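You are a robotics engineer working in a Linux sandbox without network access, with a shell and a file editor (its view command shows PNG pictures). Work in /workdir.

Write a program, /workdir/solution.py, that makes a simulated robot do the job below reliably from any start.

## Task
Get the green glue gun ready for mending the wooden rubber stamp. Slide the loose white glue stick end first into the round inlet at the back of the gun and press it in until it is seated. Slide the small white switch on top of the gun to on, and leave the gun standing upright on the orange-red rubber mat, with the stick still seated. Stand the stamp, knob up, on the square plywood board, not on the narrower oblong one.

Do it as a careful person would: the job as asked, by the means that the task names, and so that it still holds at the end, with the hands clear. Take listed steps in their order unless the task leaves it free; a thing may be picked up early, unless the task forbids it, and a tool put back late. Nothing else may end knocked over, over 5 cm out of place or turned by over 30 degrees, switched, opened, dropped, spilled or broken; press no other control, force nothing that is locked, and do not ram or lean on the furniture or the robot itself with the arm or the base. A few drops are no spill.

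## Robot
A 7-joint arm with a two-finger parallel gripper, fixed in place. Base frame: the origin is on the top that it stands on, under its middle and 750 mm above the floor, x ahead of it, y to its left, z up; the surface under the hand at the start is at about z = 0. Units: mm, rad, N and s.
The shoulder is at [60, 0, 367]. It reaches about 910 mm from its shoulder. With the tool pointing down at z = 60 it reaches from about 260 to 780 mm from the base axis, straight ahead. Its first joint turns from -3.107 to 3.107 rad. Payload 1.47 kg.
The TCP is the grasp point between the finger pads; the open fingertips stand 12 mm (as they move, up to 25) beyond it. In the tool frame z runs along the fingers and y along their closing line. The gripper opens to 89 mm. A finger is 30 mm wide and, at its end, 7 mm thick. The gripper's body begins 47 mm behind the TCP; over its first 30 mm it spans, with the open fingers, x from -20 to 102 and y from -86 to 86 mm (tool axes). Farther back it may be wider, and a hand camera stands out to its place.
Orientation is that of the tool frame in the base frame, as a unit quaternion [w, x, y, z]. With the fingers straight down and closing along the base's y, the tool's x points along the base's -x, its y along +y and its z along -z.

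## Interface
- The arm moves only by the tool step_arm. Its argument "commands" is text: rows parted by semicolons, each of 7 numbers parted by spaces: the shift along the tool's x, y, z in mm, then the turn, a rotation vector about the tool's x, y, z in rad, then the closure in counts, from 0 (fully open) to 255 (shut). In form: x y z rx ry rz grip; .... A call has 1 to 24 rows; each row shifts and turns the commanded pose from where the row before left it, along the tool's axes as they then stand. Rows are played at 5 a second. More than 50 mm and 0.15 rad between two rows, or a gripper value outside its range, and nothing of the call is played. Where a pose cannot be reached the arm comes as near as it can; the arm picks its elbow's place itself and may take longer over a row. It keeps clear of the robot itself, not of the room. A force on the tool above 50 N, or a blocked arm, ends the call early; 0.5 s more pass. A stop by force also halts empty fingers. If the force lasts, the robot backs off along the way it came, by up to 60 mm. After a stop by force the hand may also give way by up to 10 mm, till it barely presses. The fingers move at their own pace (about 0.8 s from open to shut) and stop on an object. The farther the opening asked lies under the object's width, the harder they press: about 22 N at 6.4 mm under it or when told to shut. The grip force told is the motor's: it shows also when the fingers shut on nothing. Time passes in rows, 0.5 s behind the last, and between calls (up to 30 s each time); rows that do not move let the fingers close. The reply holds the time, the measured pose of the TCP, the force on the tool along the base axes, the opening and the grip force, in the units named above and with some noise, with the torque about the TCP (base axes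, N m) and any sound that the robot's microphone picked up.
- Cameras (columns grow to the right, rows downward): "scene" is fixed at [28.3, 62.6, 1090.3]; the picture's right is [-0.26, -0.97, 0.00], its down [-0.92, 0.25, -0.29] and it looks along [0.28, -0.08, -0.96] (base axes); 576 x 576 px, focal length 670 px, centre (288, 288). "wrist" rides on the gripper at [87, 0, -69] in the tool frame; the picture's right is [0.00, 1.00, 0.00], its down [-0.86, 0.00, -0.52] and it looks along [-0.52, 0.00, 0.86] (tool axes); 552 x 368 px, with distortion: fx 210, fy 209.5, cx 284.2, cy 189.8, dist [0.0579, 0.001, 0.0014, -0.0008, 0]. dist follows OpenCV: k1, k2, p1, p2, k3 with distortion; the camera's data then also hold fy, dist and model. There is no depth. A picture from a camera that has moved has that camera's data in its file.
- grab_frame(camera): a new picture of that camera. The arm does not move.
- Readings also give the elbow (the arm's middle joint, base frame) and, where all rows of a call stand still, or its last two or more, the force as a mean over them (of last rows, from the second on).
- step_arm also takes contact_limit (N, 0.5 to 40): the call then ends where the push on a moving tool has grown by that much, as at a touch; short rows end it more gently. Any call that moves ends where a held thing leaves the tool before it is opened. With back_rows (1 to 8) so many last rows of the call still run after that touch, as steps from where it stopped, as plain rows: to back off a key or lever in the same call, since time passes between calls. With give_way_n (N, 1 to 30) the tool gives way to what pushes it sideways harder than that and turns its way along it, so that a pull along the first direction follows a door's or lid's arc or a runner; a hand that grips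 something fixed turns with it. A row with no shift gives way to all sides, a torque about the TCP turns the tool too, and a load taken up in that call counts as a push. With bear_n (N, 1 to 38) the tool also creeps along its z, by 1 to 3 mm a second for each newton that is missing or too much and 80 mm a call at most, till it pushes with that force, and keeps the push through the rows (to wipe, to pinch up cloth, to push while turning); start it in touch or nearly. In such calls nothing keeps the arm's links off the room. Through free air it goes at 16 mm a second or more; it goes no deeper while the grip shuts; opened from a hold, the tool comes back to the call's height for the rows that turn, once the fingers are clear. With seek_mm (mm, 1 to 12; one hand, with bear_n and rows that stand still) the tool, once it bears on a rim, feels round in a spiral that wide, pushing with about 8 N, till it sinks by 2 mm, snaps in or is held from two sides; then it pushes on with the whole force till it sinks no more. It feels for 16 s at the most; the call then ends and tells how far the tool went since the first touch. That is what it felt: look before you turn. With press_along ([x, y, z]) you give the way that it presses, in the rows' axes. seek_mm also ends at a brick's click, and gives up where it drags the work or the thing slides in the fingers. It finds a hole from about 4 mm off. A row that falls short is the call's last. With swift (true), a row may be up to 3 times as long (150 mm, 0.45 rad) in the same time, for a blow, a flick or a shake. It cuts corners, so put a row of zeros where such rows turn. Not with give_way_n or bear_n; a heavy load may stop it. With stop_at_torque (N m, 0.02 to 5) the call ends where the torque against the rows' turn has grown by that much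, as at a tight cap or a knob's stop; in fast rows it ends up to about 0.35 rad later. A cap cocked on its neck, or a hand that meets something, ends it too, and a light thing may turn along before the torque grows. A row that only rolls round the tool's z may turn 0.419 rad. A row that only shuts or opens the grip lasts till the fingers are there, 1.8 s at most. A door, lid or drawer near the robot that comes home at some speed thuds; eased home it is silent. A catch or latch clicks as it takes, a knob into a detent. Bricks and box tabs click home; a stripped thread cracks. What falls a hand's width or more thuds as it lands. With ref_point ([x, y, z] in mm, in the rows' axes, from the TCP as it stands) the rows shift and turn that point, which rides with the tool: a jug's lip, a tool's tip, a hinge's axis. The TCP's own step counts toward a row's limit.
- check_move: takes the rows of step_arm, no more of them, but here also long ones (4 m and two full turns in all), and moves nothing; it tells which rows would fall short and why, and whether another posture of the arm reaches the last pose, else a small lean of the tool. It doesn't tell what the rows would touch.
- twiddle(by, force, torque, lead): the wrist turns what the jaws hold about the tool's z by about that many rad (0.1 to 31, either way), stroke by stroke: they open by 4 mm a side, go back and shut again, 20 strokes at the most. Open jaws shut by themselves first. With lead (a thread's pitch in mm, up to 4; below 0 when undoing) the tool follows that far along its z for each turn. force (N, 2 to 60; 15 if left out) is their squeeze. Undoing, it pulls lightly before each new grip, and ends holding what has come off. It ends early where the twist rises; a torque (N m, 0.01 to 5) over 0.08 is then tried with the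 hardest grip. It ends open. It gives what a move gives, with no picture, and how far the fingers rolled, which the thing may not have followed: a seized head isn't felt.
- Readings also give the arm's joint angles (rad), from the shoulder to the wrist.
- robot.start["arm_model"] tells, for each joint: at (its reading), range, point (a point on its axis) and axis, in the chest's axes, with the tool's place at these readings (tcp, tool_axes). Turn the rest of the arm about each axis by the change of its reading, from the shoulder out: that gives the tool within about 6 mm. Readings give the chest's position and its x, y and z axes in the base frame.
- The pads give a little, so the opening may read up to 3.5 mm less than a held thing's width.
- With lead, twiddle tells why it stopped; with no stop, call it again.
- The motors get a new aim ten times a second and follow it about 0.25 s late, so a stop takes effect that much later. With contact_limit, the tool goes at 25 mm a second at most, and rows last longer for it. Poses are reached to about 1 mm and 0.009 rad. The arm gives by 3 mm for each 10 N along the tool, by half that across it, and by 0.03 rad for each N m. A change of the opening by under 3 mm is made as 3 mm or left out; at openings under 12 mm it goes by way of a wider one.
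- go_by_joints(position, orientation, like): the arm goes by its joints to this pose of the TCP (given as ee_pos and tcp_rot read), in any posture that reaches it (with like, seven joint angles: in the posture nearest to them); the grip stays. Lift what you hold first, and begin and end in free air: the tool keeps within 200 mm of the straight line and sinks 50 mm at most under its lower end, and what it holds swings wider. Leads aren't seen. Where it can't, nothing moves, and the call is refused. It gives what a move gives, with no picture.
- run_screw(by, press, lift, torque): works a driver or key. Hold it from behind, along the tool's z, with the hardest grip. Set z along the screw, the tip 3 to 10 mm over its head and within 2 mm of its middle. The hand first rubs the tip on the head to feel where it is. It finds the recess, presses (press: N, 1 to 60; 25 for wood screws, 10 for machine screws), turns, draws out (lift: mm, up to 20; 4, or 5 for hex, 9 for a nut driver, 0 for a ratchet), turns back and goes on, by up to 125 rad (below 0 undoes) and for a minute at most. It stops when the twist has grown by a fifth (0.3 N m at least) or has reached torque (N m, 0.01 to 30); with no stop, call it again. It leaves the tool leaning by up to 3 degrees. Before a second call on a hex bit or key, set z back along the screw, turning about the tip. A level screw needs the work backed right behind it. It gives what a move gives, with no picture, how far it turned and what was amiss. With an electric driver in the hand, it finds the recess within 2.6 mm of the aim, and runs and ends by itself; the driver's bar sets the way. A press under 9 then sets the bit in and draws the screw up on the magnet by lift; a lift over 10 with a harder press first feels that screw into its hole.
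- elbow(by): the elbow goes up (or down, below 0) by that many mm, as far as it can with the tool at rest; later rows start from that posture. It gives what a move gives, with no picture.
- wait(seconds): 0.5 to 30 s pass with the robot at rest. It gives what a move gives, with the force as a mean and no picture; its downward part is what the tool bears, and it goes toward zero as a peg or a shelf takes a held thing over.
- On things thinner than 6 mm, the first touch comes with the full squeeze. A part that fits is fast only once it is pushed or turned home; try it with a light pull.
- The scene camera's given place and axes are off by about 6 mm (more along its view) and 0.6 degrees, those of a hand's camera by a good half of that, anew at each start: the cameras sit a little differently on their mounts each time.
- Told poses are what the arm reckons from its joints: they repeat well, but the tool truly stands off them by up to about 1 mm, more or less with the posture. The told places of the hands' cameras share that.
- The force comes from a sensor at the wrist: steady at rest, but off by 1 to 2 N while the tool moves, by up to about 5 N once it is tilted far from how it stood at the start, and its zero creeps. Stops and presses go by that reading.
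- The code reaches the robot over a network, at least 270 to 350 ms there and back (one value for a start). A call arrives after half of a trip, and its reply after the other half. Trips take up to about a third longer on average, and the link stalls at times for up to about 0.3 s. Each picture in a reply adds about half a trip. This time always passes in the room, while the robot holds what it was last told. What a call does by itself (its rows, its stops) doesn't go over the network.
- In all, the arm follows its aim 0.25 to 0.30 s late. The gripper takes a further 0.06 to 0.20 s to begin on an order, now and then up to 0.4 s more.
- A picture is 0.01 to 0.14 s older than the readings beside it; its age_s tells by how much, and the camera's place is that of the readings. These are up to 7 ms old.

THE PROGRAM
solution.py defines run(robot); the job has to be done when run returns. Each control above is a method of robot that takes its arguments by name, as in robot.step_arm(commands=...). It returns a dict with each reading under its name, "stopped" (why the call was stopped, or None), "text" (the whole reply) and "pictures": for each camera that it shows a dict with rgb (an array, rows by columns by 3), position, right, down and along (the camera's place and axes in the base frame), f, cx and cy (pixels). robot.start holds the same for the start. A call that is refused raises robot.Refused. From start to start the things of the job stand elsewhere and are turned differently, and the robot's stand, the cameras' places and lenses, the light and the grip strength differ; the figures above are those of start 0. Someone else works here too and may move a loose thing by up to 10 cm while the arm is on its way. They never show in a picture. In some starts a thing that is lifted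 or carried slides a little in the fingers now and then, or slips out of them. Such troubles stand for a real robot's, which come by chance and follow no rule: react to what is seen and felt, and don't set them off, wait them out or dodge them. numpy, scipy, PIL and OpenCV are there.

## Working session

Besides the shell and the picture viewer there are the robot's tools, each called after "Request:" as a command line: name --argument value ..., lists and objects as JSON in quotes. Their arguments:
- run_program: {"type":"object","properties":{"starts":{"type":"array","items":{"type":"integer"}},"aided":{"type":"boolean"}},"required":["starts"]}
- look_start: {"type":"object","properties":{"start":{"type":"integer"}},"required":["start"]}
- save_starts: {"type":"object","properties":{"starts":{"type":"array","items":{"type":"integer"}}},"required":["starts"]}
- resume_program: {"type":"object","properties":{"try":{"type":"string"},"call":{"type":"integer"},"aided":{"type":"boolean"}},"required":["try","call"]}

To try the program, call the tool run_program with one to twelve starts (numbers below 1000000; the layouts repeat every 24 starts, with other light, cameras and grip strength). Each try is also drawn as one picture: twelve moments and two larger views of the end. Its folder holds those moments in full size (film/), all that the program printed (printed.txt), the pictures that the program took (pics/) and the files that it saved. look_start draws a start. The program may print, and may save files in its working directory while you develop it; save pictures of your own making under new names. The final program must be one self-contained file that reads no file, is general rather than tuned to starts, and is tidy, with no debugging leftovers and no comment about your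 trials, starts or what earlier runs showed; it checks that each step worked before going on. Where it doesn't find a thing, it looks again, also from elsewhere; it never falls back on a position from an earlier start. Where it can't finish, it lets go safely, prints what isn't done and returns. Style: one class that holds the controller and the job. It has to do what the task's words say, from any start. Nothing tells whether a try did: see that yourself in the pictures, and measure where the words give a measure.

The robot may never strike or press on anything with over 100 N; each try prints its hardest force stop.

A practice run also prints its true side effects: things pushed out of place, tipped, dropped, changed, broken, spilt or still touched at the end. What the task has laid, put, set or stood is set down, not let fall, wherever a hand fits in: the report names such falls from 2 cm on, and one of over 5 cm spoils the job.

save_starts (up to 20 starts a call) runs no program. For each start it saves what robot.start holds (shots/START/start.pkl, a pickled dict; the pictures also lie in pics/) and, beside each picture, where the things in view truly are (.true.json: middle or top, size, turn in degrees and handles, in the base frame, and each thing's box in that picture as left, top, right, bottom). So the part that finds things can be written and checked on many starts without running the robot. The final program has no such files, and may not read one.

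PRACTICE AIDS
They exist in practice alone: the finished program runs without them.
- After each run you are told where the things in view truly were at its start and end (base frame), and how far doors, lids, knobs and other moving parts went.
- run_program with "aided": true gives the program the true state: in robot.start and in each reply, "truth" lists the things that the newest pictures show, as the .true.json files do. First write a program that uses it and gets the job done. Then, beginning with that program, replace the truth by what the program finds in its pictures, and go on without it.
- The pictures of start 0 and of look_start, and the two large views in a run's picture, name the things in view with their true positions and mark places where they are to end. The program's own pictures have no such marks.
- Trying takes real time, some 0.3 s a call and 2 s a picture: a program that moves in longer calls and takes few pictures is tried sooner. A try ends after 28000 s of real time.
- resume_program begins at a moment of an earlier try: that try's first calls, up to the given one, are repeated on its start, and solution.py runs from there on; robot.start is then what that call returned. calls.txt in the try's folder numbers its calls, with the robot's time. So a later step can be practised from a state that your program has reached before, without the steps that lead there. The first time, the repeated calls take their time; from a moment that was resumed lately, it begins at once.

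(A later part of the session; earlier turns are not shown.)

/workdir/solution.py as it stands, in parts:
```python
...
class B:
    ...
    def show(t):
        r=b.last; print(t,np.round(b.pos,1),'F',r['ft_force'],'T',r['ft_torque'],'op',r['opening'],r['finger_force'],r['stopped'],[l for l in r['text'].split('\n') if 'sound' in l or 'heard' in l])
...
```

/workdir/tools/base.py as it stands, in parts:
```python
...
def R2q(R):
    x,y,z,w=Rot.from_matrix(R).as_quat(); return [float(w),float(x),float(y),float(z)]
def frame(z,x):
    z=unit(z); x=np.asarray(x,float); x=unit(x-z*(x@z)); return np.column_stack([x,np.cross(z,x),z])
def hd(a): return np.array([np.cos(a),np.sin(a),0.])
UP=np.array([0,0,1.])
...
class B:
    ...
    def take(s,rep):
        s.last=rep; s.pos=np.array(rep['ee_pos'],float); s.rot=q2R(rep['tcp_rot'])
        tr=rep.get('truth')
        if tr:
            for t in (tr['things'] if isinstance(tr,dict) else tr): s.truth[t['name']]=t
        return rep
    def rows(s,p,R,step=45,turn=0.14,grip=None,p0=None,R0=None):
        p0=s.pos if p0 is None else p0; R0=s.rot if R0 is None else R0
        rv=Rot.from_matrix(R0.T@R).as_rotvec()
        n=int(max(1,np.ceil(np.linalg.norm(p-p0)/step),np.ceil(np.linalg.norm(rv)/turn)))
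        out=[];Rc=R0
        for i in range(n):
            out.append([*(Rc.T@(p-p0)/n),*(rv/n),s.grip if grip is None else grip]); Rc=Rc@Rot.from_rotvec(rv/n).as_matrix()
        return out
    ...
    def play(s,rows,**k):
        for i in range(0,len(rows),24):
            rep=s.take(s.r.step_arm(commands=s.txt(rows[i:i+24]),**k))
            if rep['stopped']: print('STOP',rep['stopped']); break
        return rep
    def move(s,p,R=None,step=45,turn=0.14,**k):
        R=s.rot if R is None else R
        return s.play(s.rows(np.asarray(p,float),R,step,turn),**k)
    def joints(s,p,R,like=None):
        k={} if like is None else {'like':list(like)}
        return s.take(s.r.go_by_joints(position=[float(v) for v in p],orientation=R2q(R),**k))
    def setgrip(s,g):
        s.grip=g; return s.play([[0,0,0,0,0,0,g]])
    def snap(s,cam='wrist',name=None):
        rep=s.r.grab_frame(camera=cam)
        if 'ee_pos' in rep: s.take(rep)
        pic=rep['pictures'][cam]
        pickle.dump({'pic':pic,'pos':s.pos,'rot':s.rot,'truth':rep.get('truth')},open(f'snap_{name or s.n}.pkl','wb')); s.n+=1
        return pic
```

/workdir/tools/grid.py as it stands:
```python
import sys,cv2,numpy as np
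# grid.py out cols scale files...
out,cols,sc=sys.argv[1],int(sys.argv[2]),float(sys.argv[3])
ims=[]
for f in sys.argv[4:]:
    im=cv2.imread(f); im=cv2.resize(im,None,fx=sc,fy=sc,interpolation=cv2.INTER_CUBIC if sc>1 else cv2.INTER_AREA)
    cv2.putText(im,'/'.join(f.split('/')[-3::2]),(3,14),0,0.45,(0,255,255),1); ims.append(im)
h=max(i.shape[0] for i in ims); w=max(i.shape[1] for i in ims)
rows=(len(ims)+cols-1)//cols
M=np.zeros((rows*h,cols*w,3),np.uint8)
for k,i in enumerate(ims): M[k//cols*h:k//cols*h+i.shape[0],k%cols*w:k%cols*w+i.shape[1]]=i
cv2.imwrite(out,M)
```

View /workdir/tmp/a.png

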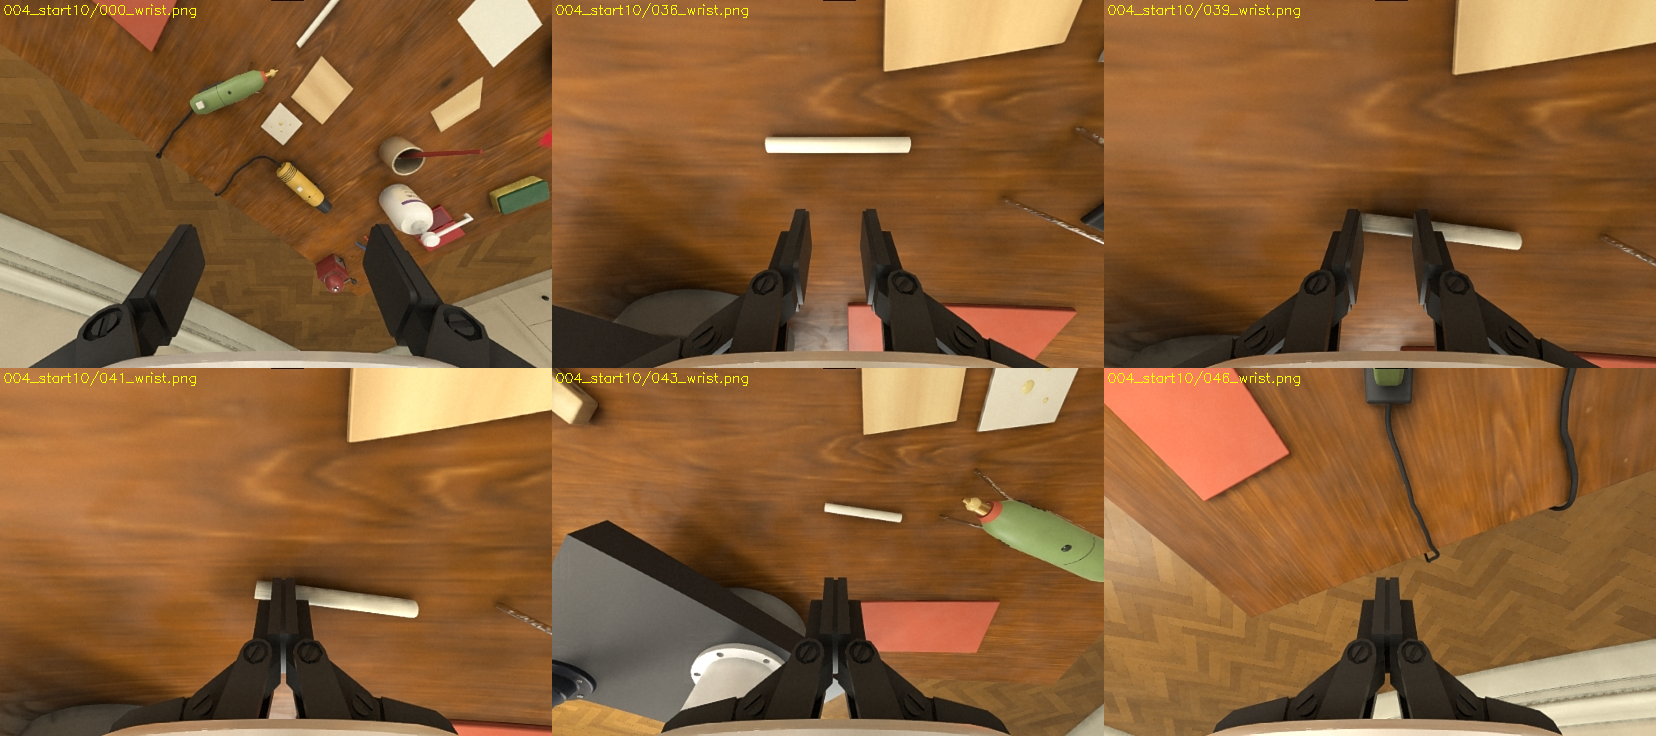

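```bash
cd /workdir; python3 - <<'E'
s=open('tools/base.py').read()
s=s.replace("p0=s.pos if p0 is None else p0; R0=s.rot if R0 is None else R0","p0=s.p if p0 is None else p0; R0=s.R if R0 is None else R0")
s=s.replace("""            if rep['stopped']: print('STOP',rep['stopped']); break
""","""            if rep['stopped']: print('STOP',rep['stopped'][:90]); s.p=s.pos.copy(); s.R=s.rot.copy(); break
            for r in rows[i:i+24]:
                s.p=s.p+s.R@np.array(r[:3]); s.R=s.R@Rot.from_rotvec(r[3:6]).as_matrix()
""")
s=s.replace("R=s.rot if R is None else R\n        return s.play","R=s.R if R is None else R\n        return s.play")
s=s.replace("        return s.take(s.r.go_by_joints(position=[float(v) for v in p],orientation=R2q(R),**k))","        rep=s.take(s.r.go_by_joints(position=[float(v) for v in p],orientation=R2q(R),**k)); s.p=np.array(p,float); s.R=R.copy(); return rep")
s+='''    def show(s,t,f=None):
        r=s.last; F=np.array(r['ft_force']); e=s.pos-s.p; T=np.array(r['ft_torque'])
        if f is not None: M=np.array([f,np.cross(UP,f),UP]); F=M@F; e=M@e; T=M@T
        extra=[l for l in r['text'].split('\\n') if l.split(':')[0] not in ('time','ee_pos','tcp_rot','ft_force','ft_torque','opening','finger_force','joint angles','elbow','chest position','chest axes') and not l.startswith('joints allow') and not l.startswith('stopped in')]
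        print(t,np.round(s.pos,1),'e',np.round(e,1),np.round(Rot.from_matrix(s.R.T@s.rot).as_rotvec()*1000),'F',np.round(F,1),'T',np.round(T,2),'op',r['opening'],r['finger_force'],extra)
    def tr(s,*names):
        print('     ',[(n[-6:],s.truth[n].get('centre',s.truth[n].get('top')),s.truth[n].get('yaw'),s.truth[n].get('tilt',s.truth[n].get('now'))) for n in names])
'''
open('tools/base.py','w').write(s)
E
cat > tools/exp2.py <<'E'
def run(robot):
    b=B(robot)
    g=b.truth['glue gun']; c=np.array(g['centre']); f=hd(np.radians(g['yaw'])); l=np.cross(UP,f)
    inlet=np.array(b.truth['glue gun inlet']['top'])
    st=b.truth['hot melt stick']; sc=np.array(st['centre']); sd=hd(np.radians(st['yaw']+90))
    if sd@f<0: sd=-sd
    R=frame(-UP,sd); gp=sc-35*sd
    b.joints([*gp[:2],200],R); b.show('j')
    b.setgrip(170)
    b.move([*gp[:2],80]); b.show('pre'); b.snap(name='pre'); b.move([*gp[:2],26.5]); b.show('pre2'); b.snap(name='pre2'); b.setgrip(255); b.show('grip'); b.snap(name='grip')
    b.move([*gp[:2],200]); b.snap(name='lift'); b.show('lift')
    R=frame(-UP,f)
    def at(d,dz=0): 
        p=inlet-f*(60+85-d); p[2]=95+26.5-5.5+dz; return p
    b.move(at(-30,85),R); b.snap(name='above')
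    b.move(at(-10),R); b.snap(name='front'); b.show('front',f); b.tr('glue gun','hot melt stick')
    for d in list(range(-4,72,4)):
        b.move(at(d),R,step=2); b.show(f'd={d}',f); b.take(robot.wait(seconds=0.5)); b.show(f'   ',f)
        b.snap(name=f'd{d}'); b.tr('glue gun','hot melt stick')
        if np.linalg.norm(b.last['ft_force'])>25: break
    b.setgrip(150); b.move(b.pos+[0,0,100]); b.snap(name='end')
E
cat tools/base.py tools/exp2.py > solution.py
```

```text
(no output)
```

Request:
run_program --starts '[10]' --aided true

```text
start 10: the program ran to its end; ended at 87 s after 74 calls; force stops 0; side effects: none; picture: runs/005_start10/film.png
truly, at the start (base frame, mm): hot melt stick middle [318.0, 78.0, 5.0], turned -135.0 degrees; glue gun inlet top [429.0, -96.0, 95.0], turned -76.0 degrees; glue gun switch middle [442.0, -130.0, 117.0], slid to 0.0 (shut 0.0, open 9.0); rubber stamp middle [187.0, 323.0, 38.0], turned 84.0 degrees; plywood coaster blank middle [436.0, 97.0, 3.0], turned 51.0 degrees; glue gun middle [422.0, -78.0, 56.0], turned 111.0 degrees; iron rest top [232.0, -204.0, 6.0], turned -134.0 degrees; dryer switch middle [647.0, 53.0, 58.0], slid to 0.0 (shut 0.0, open 9.0); glue drip tile middle [503.0, 8.0, 3.0], turned 49.0 degrees
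truly, at the end (base frame, mm): hot melt stick middle [445.0, -136.0, 94.0], turned -158.0 degrees; glue gun inlet top [427.0, -89.0, 95.0], turned -125.0 degrees; glue gun switch middle [440.0, -122.0, 117.0], slid to 0.0 (shut 0.0, open 9.0); rubber stamp middle [187.0, 323.0, 38.0], turned 84.0 degrees; plywood coaster blank middle [436.0, 97.0, 3.0], turned 51.0 degrees; glue gun middle [420.0, -71.0, 56.0], turned 111.0 degrees; iron rest top [232.0, -204.0, 6.0], turned -134.0 degrees; glue drip tile middle [503.0, 8.0, 3.0], turned 49.0 degrees; silicone iron rest middle [232.0, -204.0, 3.0], turned -134.0 degrees; dryer switch middle [647.0, 53.0, 58.0], slid to 0.0 (shut 0.0, open 9.0); craft dryer middle [665.0, 71.0, 27.0], turned 45.0 degrees
truly, parts that move: glue gun switch slides from 0 (shut) to 9 (open) mm: 0 at the start, 0 to 0 on the way, 0 at the end; dryer switch slides from 0 (shut) to 9 (open) mm: 0 at the start, 0 to 0 on the way, 0 at the end; glue gun trigger slides from 0 (shut) to 13 (open) mm: -0 at the start, -0 to -0 on the way, -0 at the end
5  0.3 -0.5] T [-0.07 -0.08  0.03] op 10.8 27.9 []
    [ 465.2 -191.5  115.4] e [-1.1  0.4 -0.6] [-2. -3. -3.] F [-0.4  0.3 -0.4] T [-0.04 -0.07  0.02] op 10.8 27.6 ['mean force: [-0.08, -0.55, -0.34]']
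      [('ue gun', [422.0, -78.0, 56.0], 111.0, 0), (' stick', [453.0, -159.0, 95.0], -160.0, 90)]
d=48 [ 463.6 -187.9  115.6] e [-1.2  0.6 -0.4] [-2. -3. -3.] F [-0.6  0.  -0.4] T [-0.01 -0.1   0.02] op 10.8 27.4 []
    [ 463.8 -187.9  115.8] e [-1.3  0.4 -0.2] [-2. -3. -3.] F [-0.4  0.  -0.4] T [-0.01 -0.07  0.02] op 10.8 27.9 ['mean force: [-0.01, -0.5, -0.36]']
      [('ue gun', [422.0, -78.0, 56.0], 111.0, 0), (' stick', [451.0, -155.0, 95.0], -160.0, 90)]
d=52 [ 463.  -183.4  115.6] e [-0.8 -0.4 -0.4] [-2. -3. -3.] F [-0.6  0.2 -0.3] T [-0.05 -0.09  0.01] op 10.8 27.8 []
    [ 462.9 -183.5  115.5] e [-0.8 -0.3 -0.5] [-2. -3. -3.] F [-0.4  0.  -0.5] T [-0.02 -0.06  0.02] op 10.8 28.0 ['mean force: [0.07, -0.45, -0.35]']
      [('ue gun', [422.0, -78.0, 56.0], 111.0, 0), (' stick', [450.0, -151.0, 95.0], -160.0, 90)]
d=56 [ 460.9 -180.4  115.4] e [-1.2  0.5 -0.6] [-2. -3. -3.] F [-0.4  0.3 -0.3] T [-0.05 -0.07  0.02] op 10.8 28.0 []
    [ 461.  -180.4  115.4] e [-1.3  0.4 -0.6] [-2. -3. -3.] F [-0.4  0.3  0. ] T [-0.04 -0.08  0.02] op 10.8 28.4 ['mean force: [-0.08, -0.46, -0.17]']
      [('ue gun', [422.0, -78.0, 56.0], 111.0, 0), (' stick', [448.0, -148.0, 95.0], -160.0, 90)]
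d=60 [ 459.9 -177.1  116.2] e [-1.8  0.2  0.2] [-2. -3. -3.] F [-0.3  0.1 -0.4] T [-0.03 -0.05  0.03] op 10.8 28.2 []
    [ 460.  -177.1  116.1] e [-1.8  0.1  0.1] [-2. -3. -3.] F [-0.4  0.  -0.4] T [-0.01 -0.06  0.03] op 10.8 28.7 ['mean force: [0.06, -0.36, -0.36]']
      [('ue gun', [422.0, -78.0, 56.0], 111.0, 0), (' stick', [447.0, -144.0, 95.0], -160.0, 90)]
d=64 [ 458.9 -173.4  116.4] e [-2.  -0.2  0.4] [-2. -3. -2.] F [-2.4 -0.1  0.2] T [-0.08 -0.03  0.02] op 10.8 27.6 []
    [ 458.6 -173.3  116.1] e [-1.8  0.1  0.1] [-2. -3. -3.] F [-2.4 -0.3  0.1] T [-0.06 -0.04  0.02] op 10.8 27.6 ['mean force: [1.09, -2.26, 0.3]']
      [('ue gun', [421.0, -76.0, 56.0], 111.0, 0), (' stick', [446.0, -140.0, 95.0], -160.0, 90)]
d=68 [ 457.3 -168.8  115.8] e [-1.1 -0.3 -0.2] [ 1. -3. -3.] F [-1.3  0.1  0. ] T [-0.05 -0.01  0.02] op 10.8 28.7 []
    [ 457.4 -169.3  116.1] e [-1.6 -0.2  0.1] [-2. -3. -3.] F [-0.4  0.1 -0.1] T [-0.07 -0.07  0.  ] op 10.8 27.7 ['mean force: [0.12, -0.3, -0.2]']
      [('ue gun', [420.0, -71.0, 56.0], 111.0, 0), (' stick', [445.0, -136.0, 95.0], -160.0, 90)]
```

```bash
cd /workdir; R=$(ls -d runs/* | tail -1); cut -c1-200 $R/printed.txt; P=$R/pics; python3 tools/grid.py tmp/a.png 3 1 $(ls $P/*wrist.png | sed -n '2,8p;14p;27p')
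```

```text
j [342.8  53.7 199.5] e [ 0.1  0.4 -0.5] [ 0. -4. -1.] F [-0.3 -0.2 -0.1] T [ 0.04 -0.06  0.01] op 88.8 0.1 []
pre [342.5  53.5  79.9] e [-0.2  0.2 -0.1] [-2.  1.  0.] F [ 0.2 -0.3  0.2] T [0.05 0.04 0.03] op 29.7 0.1 []
pre2 [343.3  53.3  26. ] e [ 0.6  0.  -0.5] [-2.  1.  0.] F [ 0.  -0.4  0. ] T [0.07 0.01 0.01] op 29.7 0.0 []
grip [343.2  52.9  26.3] e [ 0.5 -0.4 -0.2] [-4.  2.  0.] F [ 0.1 -0.4 -0.3] T [0.08 0.02 0.  ] op 10.8 28.2 ['mean force: [0.03, -0.43, -0.22]']
lift [342.2  53.2 200.3] e [-0.5 -0.1  0.3] [-4. -0.  2.] F [ 0.1 -0.1 -0.5] T [0.03 0.   0.02] op 10.8 27.5 []
front [ 484.7 -241.1  116.2] e [-0.4 -0.   0.2] [-2. -3. -3.] F [-0.2  0.1 -0.1] T [-0.01 -0.05  0.01] op 10.8 27.6 []
      [('ue gun', [422.0, -78.0, 56.0], 111.0, 0), (' stick', [472.0, -208.0, 95.0], -160.0, 90)]
d=-4 [ 482.3 -235.2  115.6] e [-0.1  0.1 -0.4] [-2. -3. -3.] F [-0.4  0.1 -0.5] T [-0.03 -0.07  0.01] op 10.8 28.5 []
    [ 482.3 -235.3  115.5] e [-0.1  0.2 -0.5] [-2. -3. -3.] F [-0.4  0.1 -0.3] T [-0.03 -0.07  0.  ] op 10.8 28.2 ['mean force: [0.06, -0.33, -0.33]']
      [('ue gun', [422.0, -78.0, 56.0], 111.0, 0), (' stick', [470.0, -203.0, 95.0], -160.0, 90)]
d=0 [ 481.3 -231.3  115.6] e [-0.1 -0.3 -0.4] [-2. -3. -3.] F [-0.3  0.  -0.5] T [-0.   -0.03  0.01] op 10.8 27.8 []
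    [ 481.2 -231.5  115.5] e [-0.2 -0.2 -0.5] [-2. -3. -3.] F [-0.2  0.2 -0.3] T [-0.03 -0.02  0.  ] op 10.8 27.7 ['mean force: [0.05, -0.24, -0.37]']
      [('ue gun', [422.0, -78.0, 56.0], 111.0, 0), (' stick', [468.0, -199.0, 95.0], -160.0, 90)]
d=4 [ 479.5 -228.4  115.2] e [-0.7  0.3 -0.8] [-2. -3. -3.] F [-0.5 -0.  -0.3] T [-0.   -0.09  0.01] op 10.8 27.9 []
    [ 479.6 -228.4  115.3] e [-0.7  0.2 -0.7] [-2. -3. -3.] F [-0.6 -0.1 -0.3] T [-0.   -0.09  0.01] op 10.8 28.0 ['mean force: [0.17, -0.42, -0.2]']
      [('ue gun', [422.0, -78.0, 56.0], 111.0, 0), (' stick', [467.0, -195.0, 94.0], -160.0, 90)]
d=8 [ 478.  -224.1  116.4] e [-0.2  0.2  0.4] [-2. -3. -3.] F [-0.4  0.  -0.2] T [-0.01 -0.06  0.01] op 10.8 27.8 []
    [ 478.  -224.   116.3] e [-0.1  0.1  0.3] [-2. -3. -3.] F [-0.5  0.1 -0.1] T [-0.03 -0.07  0.01] op 10.8 27.5 ['mean force: [0.11, -0.51, -0.09]']
      [('ue gun', [422.0, -78.0, 56.0], 111.0, 0), (' stick', [465.0, -191.0, 95.0], -160.0, 90)]
d=12 [ 476.7 -220.3  116. ] e [-0.1  0.  -0. ] [-2. -3. -3.] F [-0.2  0.2 -0.3] T [-0.05 -0.04  0.01] op 10.8 28.4 []
    [ 476.7 -220.4  116. ] e [-0.2  0.  -0. ] [-2. -3. -3.] F [-0.3  0.3 -0.3] T [-0.05 -0.05  0.01] op 10.8 28.0 ['mean force: [-0.06, -0.32, -0.35]']
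      [('ue gun', [422.0, -78.0, 56.0], 111.0, 0), (' stick', [464.0, -188.0, 95.0], -160.0, 90)]
d=16 [ 475.1 -216.5  115.6] e [-0.   0.1 -0.4] [-2. -3. -3.] F [-0.3  0.2 -0.2] T [-0.05 -0.07  0.  ] op 10.8 28.2 []
    [ 475.2 -216.7  115.6] e [-0.2  0.1 -0.4] [-2. -3. -3.] F [-0.4  0.1 -0.1] T [-0.04 -0.06  0.  ] op 10.8 27.9 ['mean force: [0.09, -0.44, -0.12]']
      [('ue gun', [422.0, -78.0, 56.0], 111.0, 0), (' stick', [462.0, -184.0, 95.0], -160.0, 90)]
d=20 [ 473.9 -213.4  115.6] e [-0.7  0.2 -0.4] [-2. -3. -3.] F [-0.5 -0.1 -0.3] T [ 0.01 -0.07  0.  ] op 10.8 27.7 []
    [ 473.9 -213.3  115.6] e [-0.6  0.1 -0.4] [-2. -3. -3.] F [-0.3  0.  -0.5] T [-0.02 -0.06  0.02] op 10.8 27.3 ['mean force: [0.18, -0.38, -0.35]']
      [('ue gun', [422.0, -78.0, 56.0], 111.0, 0), (' stick', [461.0, -181.0, 95.0], -160.0, 90)]
d=24 [ 472.2 -209.8  115.4] e [-0.7  0.5 -0.6] [-2. -3. -3.] F [-0.5 -0.  -0.3] T [-0.   -0.09  0.02] op 10.8 28.3 []
    [ 472.3 -209.9  115.4] e [-0.9  0.4 -0.6] [-2. -3. -3.] F [-0.5 -0.  -0.2] T [-0.02 -0.09  0.01] op 10.8 28.4 ['mean force: [0.15, -0.54, -0.29]']
      [('ue gun', [422.0, -78.0, 56.0], 111.0, 0), (' stick', [460.0, -177.0, 94.0], -160.0, 90)]
d=28 [ 471.  -205.9  115.6] e [-0.7  0.2 -0.4] [-2. -3. -3.] F [-0.5 -0.  -0.3] T [-0.01 -0.08  0.02] op 10.8 27.7 []
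    [ 471.  -206.1  115.6] e [-0.8  0.2 -0.4] [-2. -3. -3.] F [-0.4 -0.  -0.2] T [-0.01 -0.05  0.01] op 10.8 27.7 ['mean force: [0.14, -0.46, -0.31]']
      [('ue gun', [422.0, -78.0, 56.0], 111.0, 0), (' stick', [458.0, -173.0, 95.0], -160.0, 90)]
d=32 [ 470.  -202.7  115.5] e [-1.3 -0.  -0.5] [-2. -3. -3.] F [-0.4  0.1 -0.5] T [-0.04 -0.07  0.02] op 10.8 27.9 []
    [ 470.  -202.7  115.4] e [-1.3 -0.  -0.6] [-2. -3. -3.] F [-0.3  0.  -0.6] T [-0.02 -0.06  0.02] op 10.8 28.4 ['mean force: [0.13, -0.43, -0.54]']
      [('ue gun', [422.0, -78.0, 56.0], 111.0, 0), (' stick', [457.0, -170.0, 95.0], -160.0, 90)]
d=36 [ 468.2 -198.9  115.8] e [-1.1  0.3 -0.2] [ 1. -3. -3.] F [-0.4  0.3 -0.5] T [-0.03 -0.08  0.03] op 10.8 27.8 []
    [ 468.6 -198.9  116.1] e [-1.3 -0.1  0.1] [-2. -3. -3.] F [-0.6  0.  -0.6] T [-0.   -0.09  0.02] op 10.8 27.9 ['mean force: [0.09, -0.54, -0.45]']
      [('ue gun', [422.0, -78.0, 56.0], 111.0, 0), (' stick', [456.0, -166.0, 95.0], -160.0, 90)]
d=40 [ 467.  -194.8  115.7] e [-0.9 -0.1 -0.3] [-2. -3. -3.] F [-0.5  0.1 -0.4] T [-0.02 -0.08  0.01] op 10.8 28.4 []
    [ 466.9 -195.   115.7] e [-1.   0.1 -0.3] [-2. -3. -3.] F [-0.5  0.1 -0.6] T [-0.04 -0.08  0.01] op 10.8 27.5 ['mean force: [0.11, -0.51, -0.47]']
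      [('ue gun', [422.0, -78.0, 56.0], 111.0, 0), (' stick', [454.0, -162.0, 95.0], -160.0, 90)]
d=44 [ 465.1 -191.5  115.4] e [-1.1  0.5 -0.6] [-2. -3. -3.] F [-0.5  0.3 -0.5] T [-0.07 -0.08  0.03] op 10.8 27.9 []
    [ 465.2 -191.5  115.4] e [-1.1  0.4 -0.6] [-2. -3. -3.] F [-0.4  0.3 -0.4] T [-0.04 -0.07  0.02] op 10.8 27.6 ['mean force: [-0.08, -0.55, -0.34]']
      [('ue gun', [422.0, -78.0, 56.0], 111.0, 0), (' stick', [453.0, -159.0, 95.0], -160.0, 90)]
d=48 [ 463.6 -187.9  115.6] e [-1.2  0.6 -0.4] [-2. -3. -3.] F [-0.6  0.  -0.4] T [-0.01 -0.1   0.02] op 10.8 27.4 []
    [ 463.8 -187.9  115.8] e [-1.3  0.4 -0.2] [-2. -3. -3.] F [-0.4  0.  -0.4] T [-0.01 -0.07  0.02] op 10.8 27.9 ['mean force: [-0.01, -0.5, -0.36]']
      [('ue gun', [422.0, -78.0, 56.0], 111.0, 0), (' stick', [451.0, -155.0, 95.0], -160.0, 90)]
d=52 [ 463.  -183.4  115.6] e [-0.8 -0.4 -0.4] [-2. -3. -3.] F [-0.6  0.2 -0.3] T [-0.05 -0.09  0.01] op 10.8 27.8 []
    [ 462.9 -183.5  115.5] e [-0.8 -0.3 -0.5] [-2. -3. -3.] F [-0.4  0.  -0.5] T [-0.02 -0.06  0.02] op 10.8 28.0 ['mean force: [0.07, -0.45, -0.35]']
      [('ue gun', [422.0, -78.0, 56.0], 111.0, 0), (' stick', [450.0, -151.0, 95.0], -160.0, 90)]
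d=56 [ 460.9 -180.4  115.4] e [-1.2  0.5 -0.6] [-2. -3. -3.] F [-0.4  0.3 -0.3] T [-0.05 -0.07  0.02] op 10.8 28.0 []
    [ 461.  -180.4  115.4] e [-1.3  0.4 -0.6] [-2. -3. -3.] F [-0.4  0.3  0. ] T [-0.04 -0.08  0.02] op 10.8 28.4 ['mean force: [-0.08, -0.46, -0.17]']
      [('ue gun', [422.0, -78.0, 56.0], 111.0, 0), (' stick', [448.0, -148.0, 95.0], -160.0, 90)]
d=60 [ 459.9 -177.1  116.2] e [-1.8  0.2  0.2] [-2. -3. -3.] F [-0.3  0.1 -0.4] T [-0.03 -0.05  0.03] op 10.8 28.2 []
    [ 460.  -177.1  116.1] e [-1.8  0.1  0.1] [-2. -3. -3.] F [-0.4  0.  -0.4] T [-0.01 -0.06  0.03] op 10.8 28.7 ['mean force: [0.06, -0.36, -0.36]']
      [('ue gun', [422.0, -78.0, 56.0], 111.0, 0), (' stick', [447.0, -144.0, 95.0], -160.0, 90)]
d=64 [ 458.9 -173.4  116.4] e [-2.  -0.2  0.4] [-2. -3. -2.] F [-2.4 -0.1  0.2] T [-0.08 -0.03  0.02] op 10.8 27.6 []
    [ 458.6 -173.3  116.1] e [-1.8  0.1  0.1] [-2. -3. -3.] F [-2.4 -0.3  0.1] T [-0.06 -0.04  0.02] op 10.8 27.6 ['mean force: [1.09, -2.26, 0.3]']
      [('ue gun', [421.0, -76.0, 56.0], 111.0, 0), (' stick', [446.0, -140.0, 95.0], -160.0, 90)]
d=68 [ 457.3 -168.8  115.8] e [-1.1 -0.3 -0.2] [ 1. -3. -3.] F [-1.3  0.1  0. ] T [-0.05 -0.01  0.02] op 10.8 28.7 []
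    [ 457.4 -169.3  116.1] e [-1.6 -0.2  0.1] [-2. -3. -3.] F [-0.4  0.1 -0.1] T [-0.07 -0.07  0.  ] op 10.8 27.7 ['mean force: [0.12, -0.3, -0.2]']
      [('ue gun', [420.0, -71.0, 56.0], 111.0, 0), (' stick', [445.0, -136.0, 95.0], -160.0, 90)]
```

View /workdir/tmp/a.png

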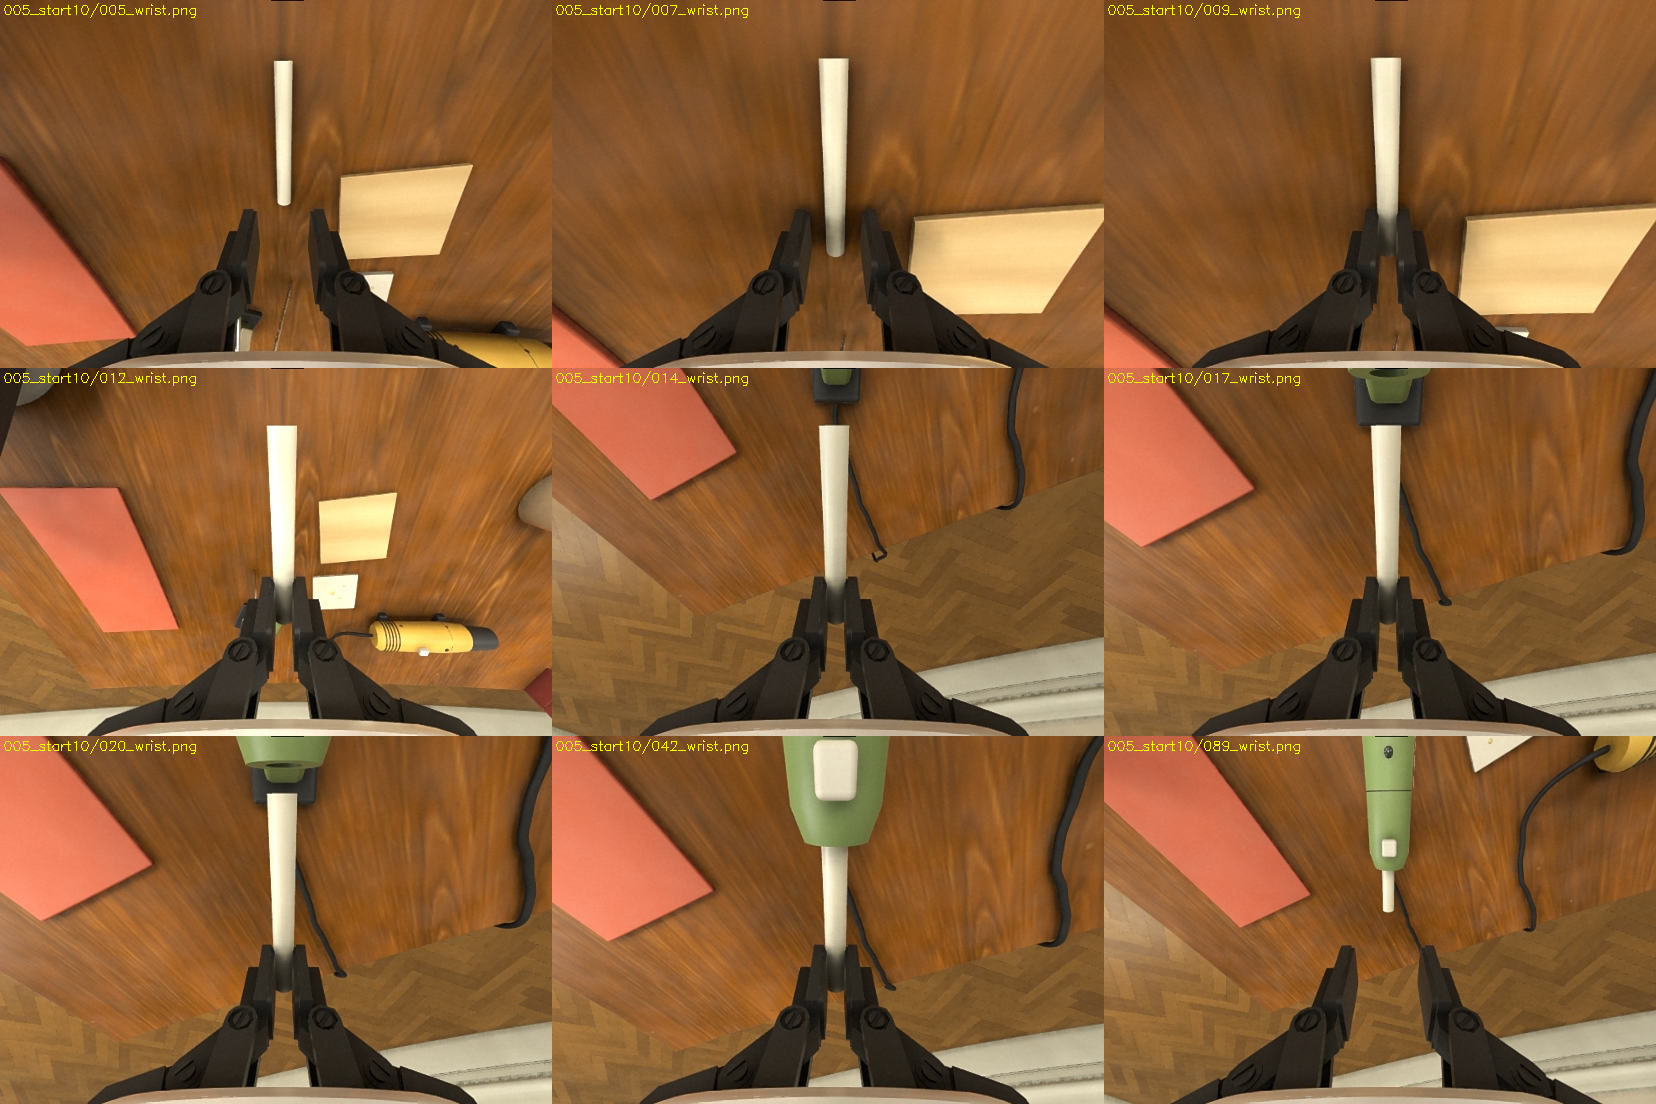

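```bash
cd /workdir; tail -8 runs/005_start10/calls.txt; cat > tools/exp3.py <<'E'
def run(robot):
    b=B(robot); b.grip=255; f=b.R[:,0].copy(); p=b.p.copy()
    for d in (3,6,10,20):
        b.move(p-f*d,step=2); b.show(f'pull {d}',f); b.snap(); b.tr('glue gun','hot melt stick','glue gun inlet')
    for d in (10,0,-5,-10,-20):
        b.move(p-f*d,step=2); b.show(f'push {d}',f); b.snap(); b.tr('glue gun','hot melt stick','glue gun inlet')
E
cat tools/base.py tools/exp3.py > solution.py
```

```text
67 79.3 s wait
68 79.7 s grab_frame
69 81.3 s step_arm
70 82.7 s wait
71 83.0 s grab_frame
72 84.8 s step_arm
73 86.3 s step_arm
74 86.7 s grab_frame
```

Request:
resume_program --try "runs/005_start10" --call 71 --aided true

```text
start 10: the program ran to its end; ended at 104 s after 18 calls; force stops 0; side effects: melt stick is still touched; picture: runs/006_start10/film.png
truly, at the start (base frame, mm): hot melt stick middle [318.0, 78.0, 5.0], turned -135.0 degrees; glue gun inlet top [429.0, -96.0, 95.0], turned -76.0 degrees; glue gun switch middle [442.0, -130.0, 117.0], slid to 0.0 (shut 0.0, open 9.0); rubber stamp middle [187.0, 323.0, 38.0], turned 84.0 degrees; plywood coaster blank middle [436.0, 97.0, 3.0], turned 51.0 degrees; glue gun middle [422.0, -78.0, 56.0], turned 111.0 degrees; iron rest top [232.0, -204.0, 6.0], turned -134.0 degrees; dryer switch middle [647.0, 53.0, 58.0], slid to 0.0 (shut 0.0, open 9.0); glue drip tile middle [503.0, 8.0, 3.0], turned 49.0 degrees
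truly, at the end (base frame, mm): hot melt stick middle [437.0, -117.0, 95.0], turned -160.0 degrees; glue gun inlet top [419.0, -70.0, 95.0], turned 169.0 degrees; glue gun switch middle [433.0, -104.0, 117.0], slid to 0.0 (shut 0.0, open 9.0); rubber stamp middle [187.0, 323.0, 38.0], turned 84.0 degrees; plywood coaster blank middle [436.0, 97.0, 3.0], turned 51.0 degrees; glue gun middle [412.0, -53.0, 56.0], turned 112.0 degrees; iron rest top [232.0, -204.0, 6.0], turned -134.0 degrees; glue drip tile middle [503.0, 8.0, 3.0], turned 49.0 degrees; silicone iron rest middle [232.0, -204.0, 3.0], turned -134.0 degrees; dryer switch middle [647.0, 53.0, 58.0], slid to 0.0 (shut 0.0, open 9.0); craft dryer middle [665.0, 71.0, 27.0], turned 45.0 degrees
truly, parts that move: glue gun switch slides from 0 (shut) to 9 (open) mm: 0 at the start, 0 to 0 on the way, 0 at the end; dryer switch slides from 0 (shut) to 9 (open) mm: 0 at the start, 0 to 0 on the way, 0 at the end
pull 3 [ 457.6 -171.8  116.2] e [ 0.5  0.8 -0.2] [0. 0. 0.] F [-0.1  0.2 -0.3] T [-0.03 -0.03  0.03] op 10.8 27.8 []
      [('ue gun', [420.0, -72.0, 56.0], 111.0, 0), (' stick', [445.0, -139.0, 95.0], -160.0, 90), (' inlet', [427.0, -90.0, 95.0], -153.0, None)]
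pull 6 [ 459.1 -174.6  115.9] e [ 0.4  0.5 -0.5] [0. 0. 0.] F [-0.2 -0.  -0.4] T [-0.01 -0.04  0.03] op 10.8 27.6 []
      [('ue gun', [420.0, -72.0, 56.0], 111.0, 0), (' stick', [446.0, -142.0, 95.0], -160.0, 90), (' inlet', [427.0, -90.0, 95.0], -154.0, None)]
pull 10 [ 460.4 -178.3  115.6] e [ 0.5  0.6 -0.8] [0. 0. 0.] F [-0.2 -0.  -0.1] T [ 0.   -0.02  0.03] op 10.3 27.9 []
      [('ue gun', [420.0, -72.0, 56.0], 111.0, 0), (' stick', [448.0, -145.0, 95.0], -160.0, 90), (' inlet', [427.0, -90.0, 95.0], -154.0, None)]
pull 20 [ 464.2 -188.1  115.4] e [-0.   0.6 -1.1] [ 3.  1. -0.] F [ 0.1 -0.1 -0.6] T [-0.04 -0.01 -0.02] op 10.3 27.9 []
      [('ue gun', [420.0, -72.0, 56.0], 111.0, 0), (' stick', [451.0, -155.0, 95.0], -160.0, 90), (' inlet', [427.0, -90.0, 95.0], -154.0, None)]
push 10 [ 460.5 -178.2  115.5] e [ 0.5  0.5 -0.9] [0. 0. 0.] F [-0.2 -0.2 -0.2] T [-0.   -0.03  0.01] op 10.3 27.6 []
      [('ue gun', [420.0, -72.0, 56.0], 111.0, 0), (' stick', [448.0, -145.0, 95.0], -160.0, 90), (' inlet', [427.0, -90.0, 95.0], -173.0, None)]
push 0 [ 457.1 -169.3  115.6] e [ 0.1  0.4 -0.8] [0. 0. 0.] F [-0.9  0.1 -0.2] T [-0.05 -0.05  0.01] op 10.3 28.1 []
      [('ue gun', [420.0, -72.0, 56.0], 111.0, 0), (' stick', [444.0, -137.0, 95.0], -160.0, 90), (' inlet', [427.0, -90.0, 95.0], 149.0, None)]
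push -5 [ 455.  -165.   115.4] e [-0.2  0.8 -1. ] [0. 0. 0.] F [-1.5 -0.1 -0.3] T [-0.07 -0.02  0.03] op 10.3 27.9 []
      [('ue gun', [418.0, -68.0, 56.0], 111.0, 0), (' stick', [442.0, -132.0, 95.0], -160.0, 90), (' inlet', [425.0, -85.0, 95.0], 166.0, None)]
push -10 [ 453.7 -159.6  116.1] e [ 0.3  0.1 -0.3] [0. 0. 0.] F [-1.4  0.  -0.5] T [ 0.01 -0.01  0.04] op 10.3 28.4 []
      [('ue gun', [416.0, -62.0, 56.0], 112.0, 0), (' stick', [441.0, -127.0, 95.0], -160.0, 90), (' inlet', [423.0, -80.0, 95.0], 117.0, None)]
push -20 [ 449.5 -150.1  116.1] e [ 0.7  0.6 -0.2] [0. 0. 0.] F [-1.7 -0.2 -0.1] T [-0.05 -0.04  0.  ] op 10.3 28.0 []
      [('ue gun', [412.0, -53.0, 56.0], 112.0, 0), (' stick', [437.0, -117.0, 95.0], -160.0, 90), (' inlet', [419.0, -70.0, 95.0], 168.0, None)]
```

```bash
cd /workdir; cat > tools/exp3.py <<'E'
def run(robot):
    b=B(robot); b.grip=255; f=b.R[:,0].copy(); p=b.p.copy()
    def st(t):
        b.show(t,f); b.snap(); b.tr('glue gun','hot melt stick','glue gun inlet')
    for i in range(1,13):
        b.move(p+f*i*0.8-UP*i*1.0,step=1); st(f'diag {i}')
        if np.linalg.norm(b.last['ft_force'])>35: break
    b.move(p+f*2,step=1); st('back')
    b.move(p-f*10,step=1); st('pull')
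E
cat tools/base.py tools/exp3.py > solution.py
```

```text
(no output)
```

Request:
resume_program --try "runs/005_start10" --call 71 --aided true

```text
start 10: the program ran to its end; ended at 115 s after 28 calls; force stops 0; side effects: melt stick is still touched; picture: runs/007_start10/film.png
truly, at the start (base frame, mm): hot melt stick middle [318.0, 78.0, 5.0], turned -135.0 degrees; glue gun inlet top [429.0, -96.0, 95.0], turned -76.0 degrees; glue gun switch middle [442.0, -130.0, 117.0], slid to 0.0 (shut 0.0, open 9.0); rubber stamp middle [187.0, 323.0, 38.0], turned 84.0 degrees; plywood coaster blank middle [436.0, 97.0, 3.0], turned 51.0 degrees; glue gun middle [422.0, -78.0, 56.0], turned 111.0 degrees; iron rest top [232.0, -204.0, 6.0], turned -134.0 degrees; dryer switch middle [647.0, 53.0, 58.0], slid to 0.0 (shut 0.0, open 9.0); glue drip tile middle [503.0, 8.0, 3.0], turned 49.0 degrees
truly, at the end (base frame, mm): hot melt stick middle [448.0, -146.0, 98.0], turned -148.0 degrees; glue gun inlet top [430.0, -99.0, 100.0], turned -94.0 degrees; glue gun switch middle [442.0, -134.0, 119.0], slid to -0.0 (shut 0.0, open 9.0); rubber stamp middle [187.0, 323.0, 38.0], turned 84.0 degrees; plywood coaster blank middle [436.0, 97.0, 3.0], turned 51.0 degrees; glue gun middle [424.0, -79.0, 62.0], turned 110.0 degrees; glue drip tile middle [503.0, 8.0, 3.0], turned 49.0 degrees; silicone iron rest middle [232.0, -204.0, 3.0], turned -134.0 degrees; dryer switch middle [647.0, 53.0, 58.0], slid to 0.0 (shut 0.0, open 9.0); craft dryer middle [665.0, 71.0, 27.0], turned 45.0 degrees
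truly, parts that move: glue gun switch slides from 0 (shut) to 9 (open) mm: 0 at the start, 0 to 0 on the way, -0 at the end; dryer switch slides from 0 (shut) to 9 (open) mm: 0 at the start, 0 to 0 on the way, 0 at the end
0, -70.0, 56.0], 111.0, 0), (' stick', [444.0, -135.0, 94.0], -159.0, 90), (' inlet', [427.0, -88.0, 95.0], 107.0, None)]
diag 6 [ 456.9 -167.1  114.1] e [-2.8 -0.3  3.8] [-2.  1.  0.] F [-4.   1.   8.9] T [ 0.07 -0.21  0.08] op 10.8 28.2 []
      [('ue gun', [420.0, -70.0, 56.0], 111.0, 0), (' stick', [444.0, -134.0, 94.0], -158.0, 90), (' inlet', [427.0, -87.0, 95.0], 5.0, None)]
diag 7 [ 457.  -166.7  113.8] e [-3.3 -0.6  4.5] [-3. -1.  2.] F [-4.7  0.5 10.1] T [ 0.07 -0.19  0.08] op 10.8 28.2 []
      [('ue gun', [420.0, -69.0, 56.0], 111.0, 0), (' stick', [444.0, -134.0, 94.0], -157.0, 90), (' inlet', [427.0, -87.0, 95.0], -12.0, None)]
diag 8 [ 456.9 -166.7  113.2] e [-4.  -0.5  4.9] [-3. -1.  2.] F [-4.6  0.9 10.9] T [ 0.04 -0.19  0.08] op 10.3 27.6 []
      [('ue gun', [420.0, -69.0, 56.0], 111.0, 0), (' stick', [444.0, -134.0, 94.0], -154.0, 91), (' inlet', [427.0, -87.0, 95.0], -12.0, None)]
diag 9 [ 456.8 -166.3  112.5] e [-4.4 -0.5  5.2] [-4. -2.  3.] F [-4.9 -0.1 10.7] T [ 0.03 -0.18  0.04] op 10.3 27.8 []
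      [('ue gun', [419.0, -69.0, 56.0], 111.0, 0), (' stick', [444.0, -133.0, 94.0], -151.0, 92), (' inlet', [427.0, -86.0, 95.0], -64.0, None)]
diag 10 [ 456.7 -165.3  112.1] e [-4.3 -0.8  5.8] [-4. -2.  4.] F [-4.7  1.4 12.4] T [ 0.04 -0.04  0.1 ] op 10.3 27.8 []
      [('ue gun', [419.0, -68.0, 56.0], 111.0, 0), (' stick', [444.0, -133.0, 94.0], -150.0, 93), (' inlet', [427.0, -86.0, 95.0], -21.0, None)]
diag 11 [ 456.8 -165.2  112. ] e [-5.  -0.9  6.7] [-7.  0.  4.] F [-3.8  1.1 14.7] T [ 0.04 -0.09  0.09] op 10.3 28.2 []
      [('ue gun', [419.0, -68.0, 56.0], 111.0, 0), (' stick', [444.0, -133.0, 94.0], -149.0, 93), (' inlet', [427.0, -86.0, 95.0], -31.0, None)]
diag 12 [ 456.8 -164.9  111.9] e [-5.5 -1.1  7.6] [-7. -3.  7.] F [-5.2  1.6 16.4] T [ 0.05 -0.07  0.1 ] op 10.3 28.3 []
      [('ue gun', [420.0, -68.0, 56.0], 111.0, 0), (' stick', [444.0, -132.0, 94.0], -149.0, 93), (' inlet', [427.0, -85.0, 95.0], -24.0, None)]
back [ 455.9 -167.5  114.7] e [ 0.   0.7 -1.6] [ 1. -3.  3.] F [-0.1 -0.1 -3. ] T [-0.    0.19  0.01] op 10.3 28.0 []
      [('ue gun', [419.0, -69.0, 60.0], 111.0, 2), (' stick', [443.0, -135.0, 97.0], -149.0, 93), (' inlet', [426.0, -88.0, 98.0], -126.0, None)]
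pull [ 460.4 -179.3  116.1] e [-0.6  0.8 -0.2] [1. 2. 3.] F [ 0.2 -0.2 -3.1] T [0.02 0.16 0.01] op 10.3 27.5 []
      [('ue gun', [423.0, -79.0, 62.0], 110.0, 3), (' stick', [448.0, -146.0, 98.0], -148.0, 93), (' inlet', [430.0, -99.0, 100.0], -92.0, None)]
```

```bash
cd /workdir; R=$(ls -d runs/* | tail -1); cut -c1-200 $R/printed.txt | head -8
```

```text
diag 1 [ 456.8 -169.   115.2] e [-0.5  0.4 -0.1] [ 0. -0.  2.] F [-1.3 -0.6  0.1] T [-0.03 -0.03 -0.01] op 10.8 27.5 []
      [('ue gun', [420.0, -72.0, 56.0], 111.0, 0), (' stick', [444.0, -136.0, 94.0], -160.0, 90), (' inlet', [427.0, -89.0, 95.0], 178.0, None)]
diag 2 [ 457.  -168.4  114.6] e [-0.8  0.   0.3] [ 1.  4. -3.] F [-2.1 -0.2  1.9] T [-0.02 -0.2   0.01] op 10.8 27.6 []
      [('ue gun', [420.0, -71.0, 56.0], 111.0, 0), (' stick', [444.0, -135.0, 94.0], -159.0, 90), (' inlet', [427.0, -88.0, 95.0], 152.0, None)]
diag 3 [ 456.6 -167.9  114.5] e [-1.   0.2  1.2] [1. 4. 0.] F [-2.7  0.4  4.5] T [-0.01 -0.23  0.05] op 10.8 28.3 []
      [('ue gun', [420.0, -70.0, 56.0], 111.0, 0), (' stick', [444.0, -135.0, 94.0], -159.0, 90), (' inlet', [427.0, -88.0, 95.0], 84.0, None)]
diag 4 [ 456.6 -167.6  114.4] e [-1.6  0.1  2.1] [1. 4. 0.] F [-2.3  1.1  7.1] T [ 0.01 -0.27  0.08] op 10.3 28.2 []
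      [('ue gun', [420.0, -70.0, 56.0], 111.0, 0), (' stick', [444.0, -135.0, 94.0], -158.0, 90), (' inlet', [427.0, -88.0, 95.0], 3.0, None)]
```

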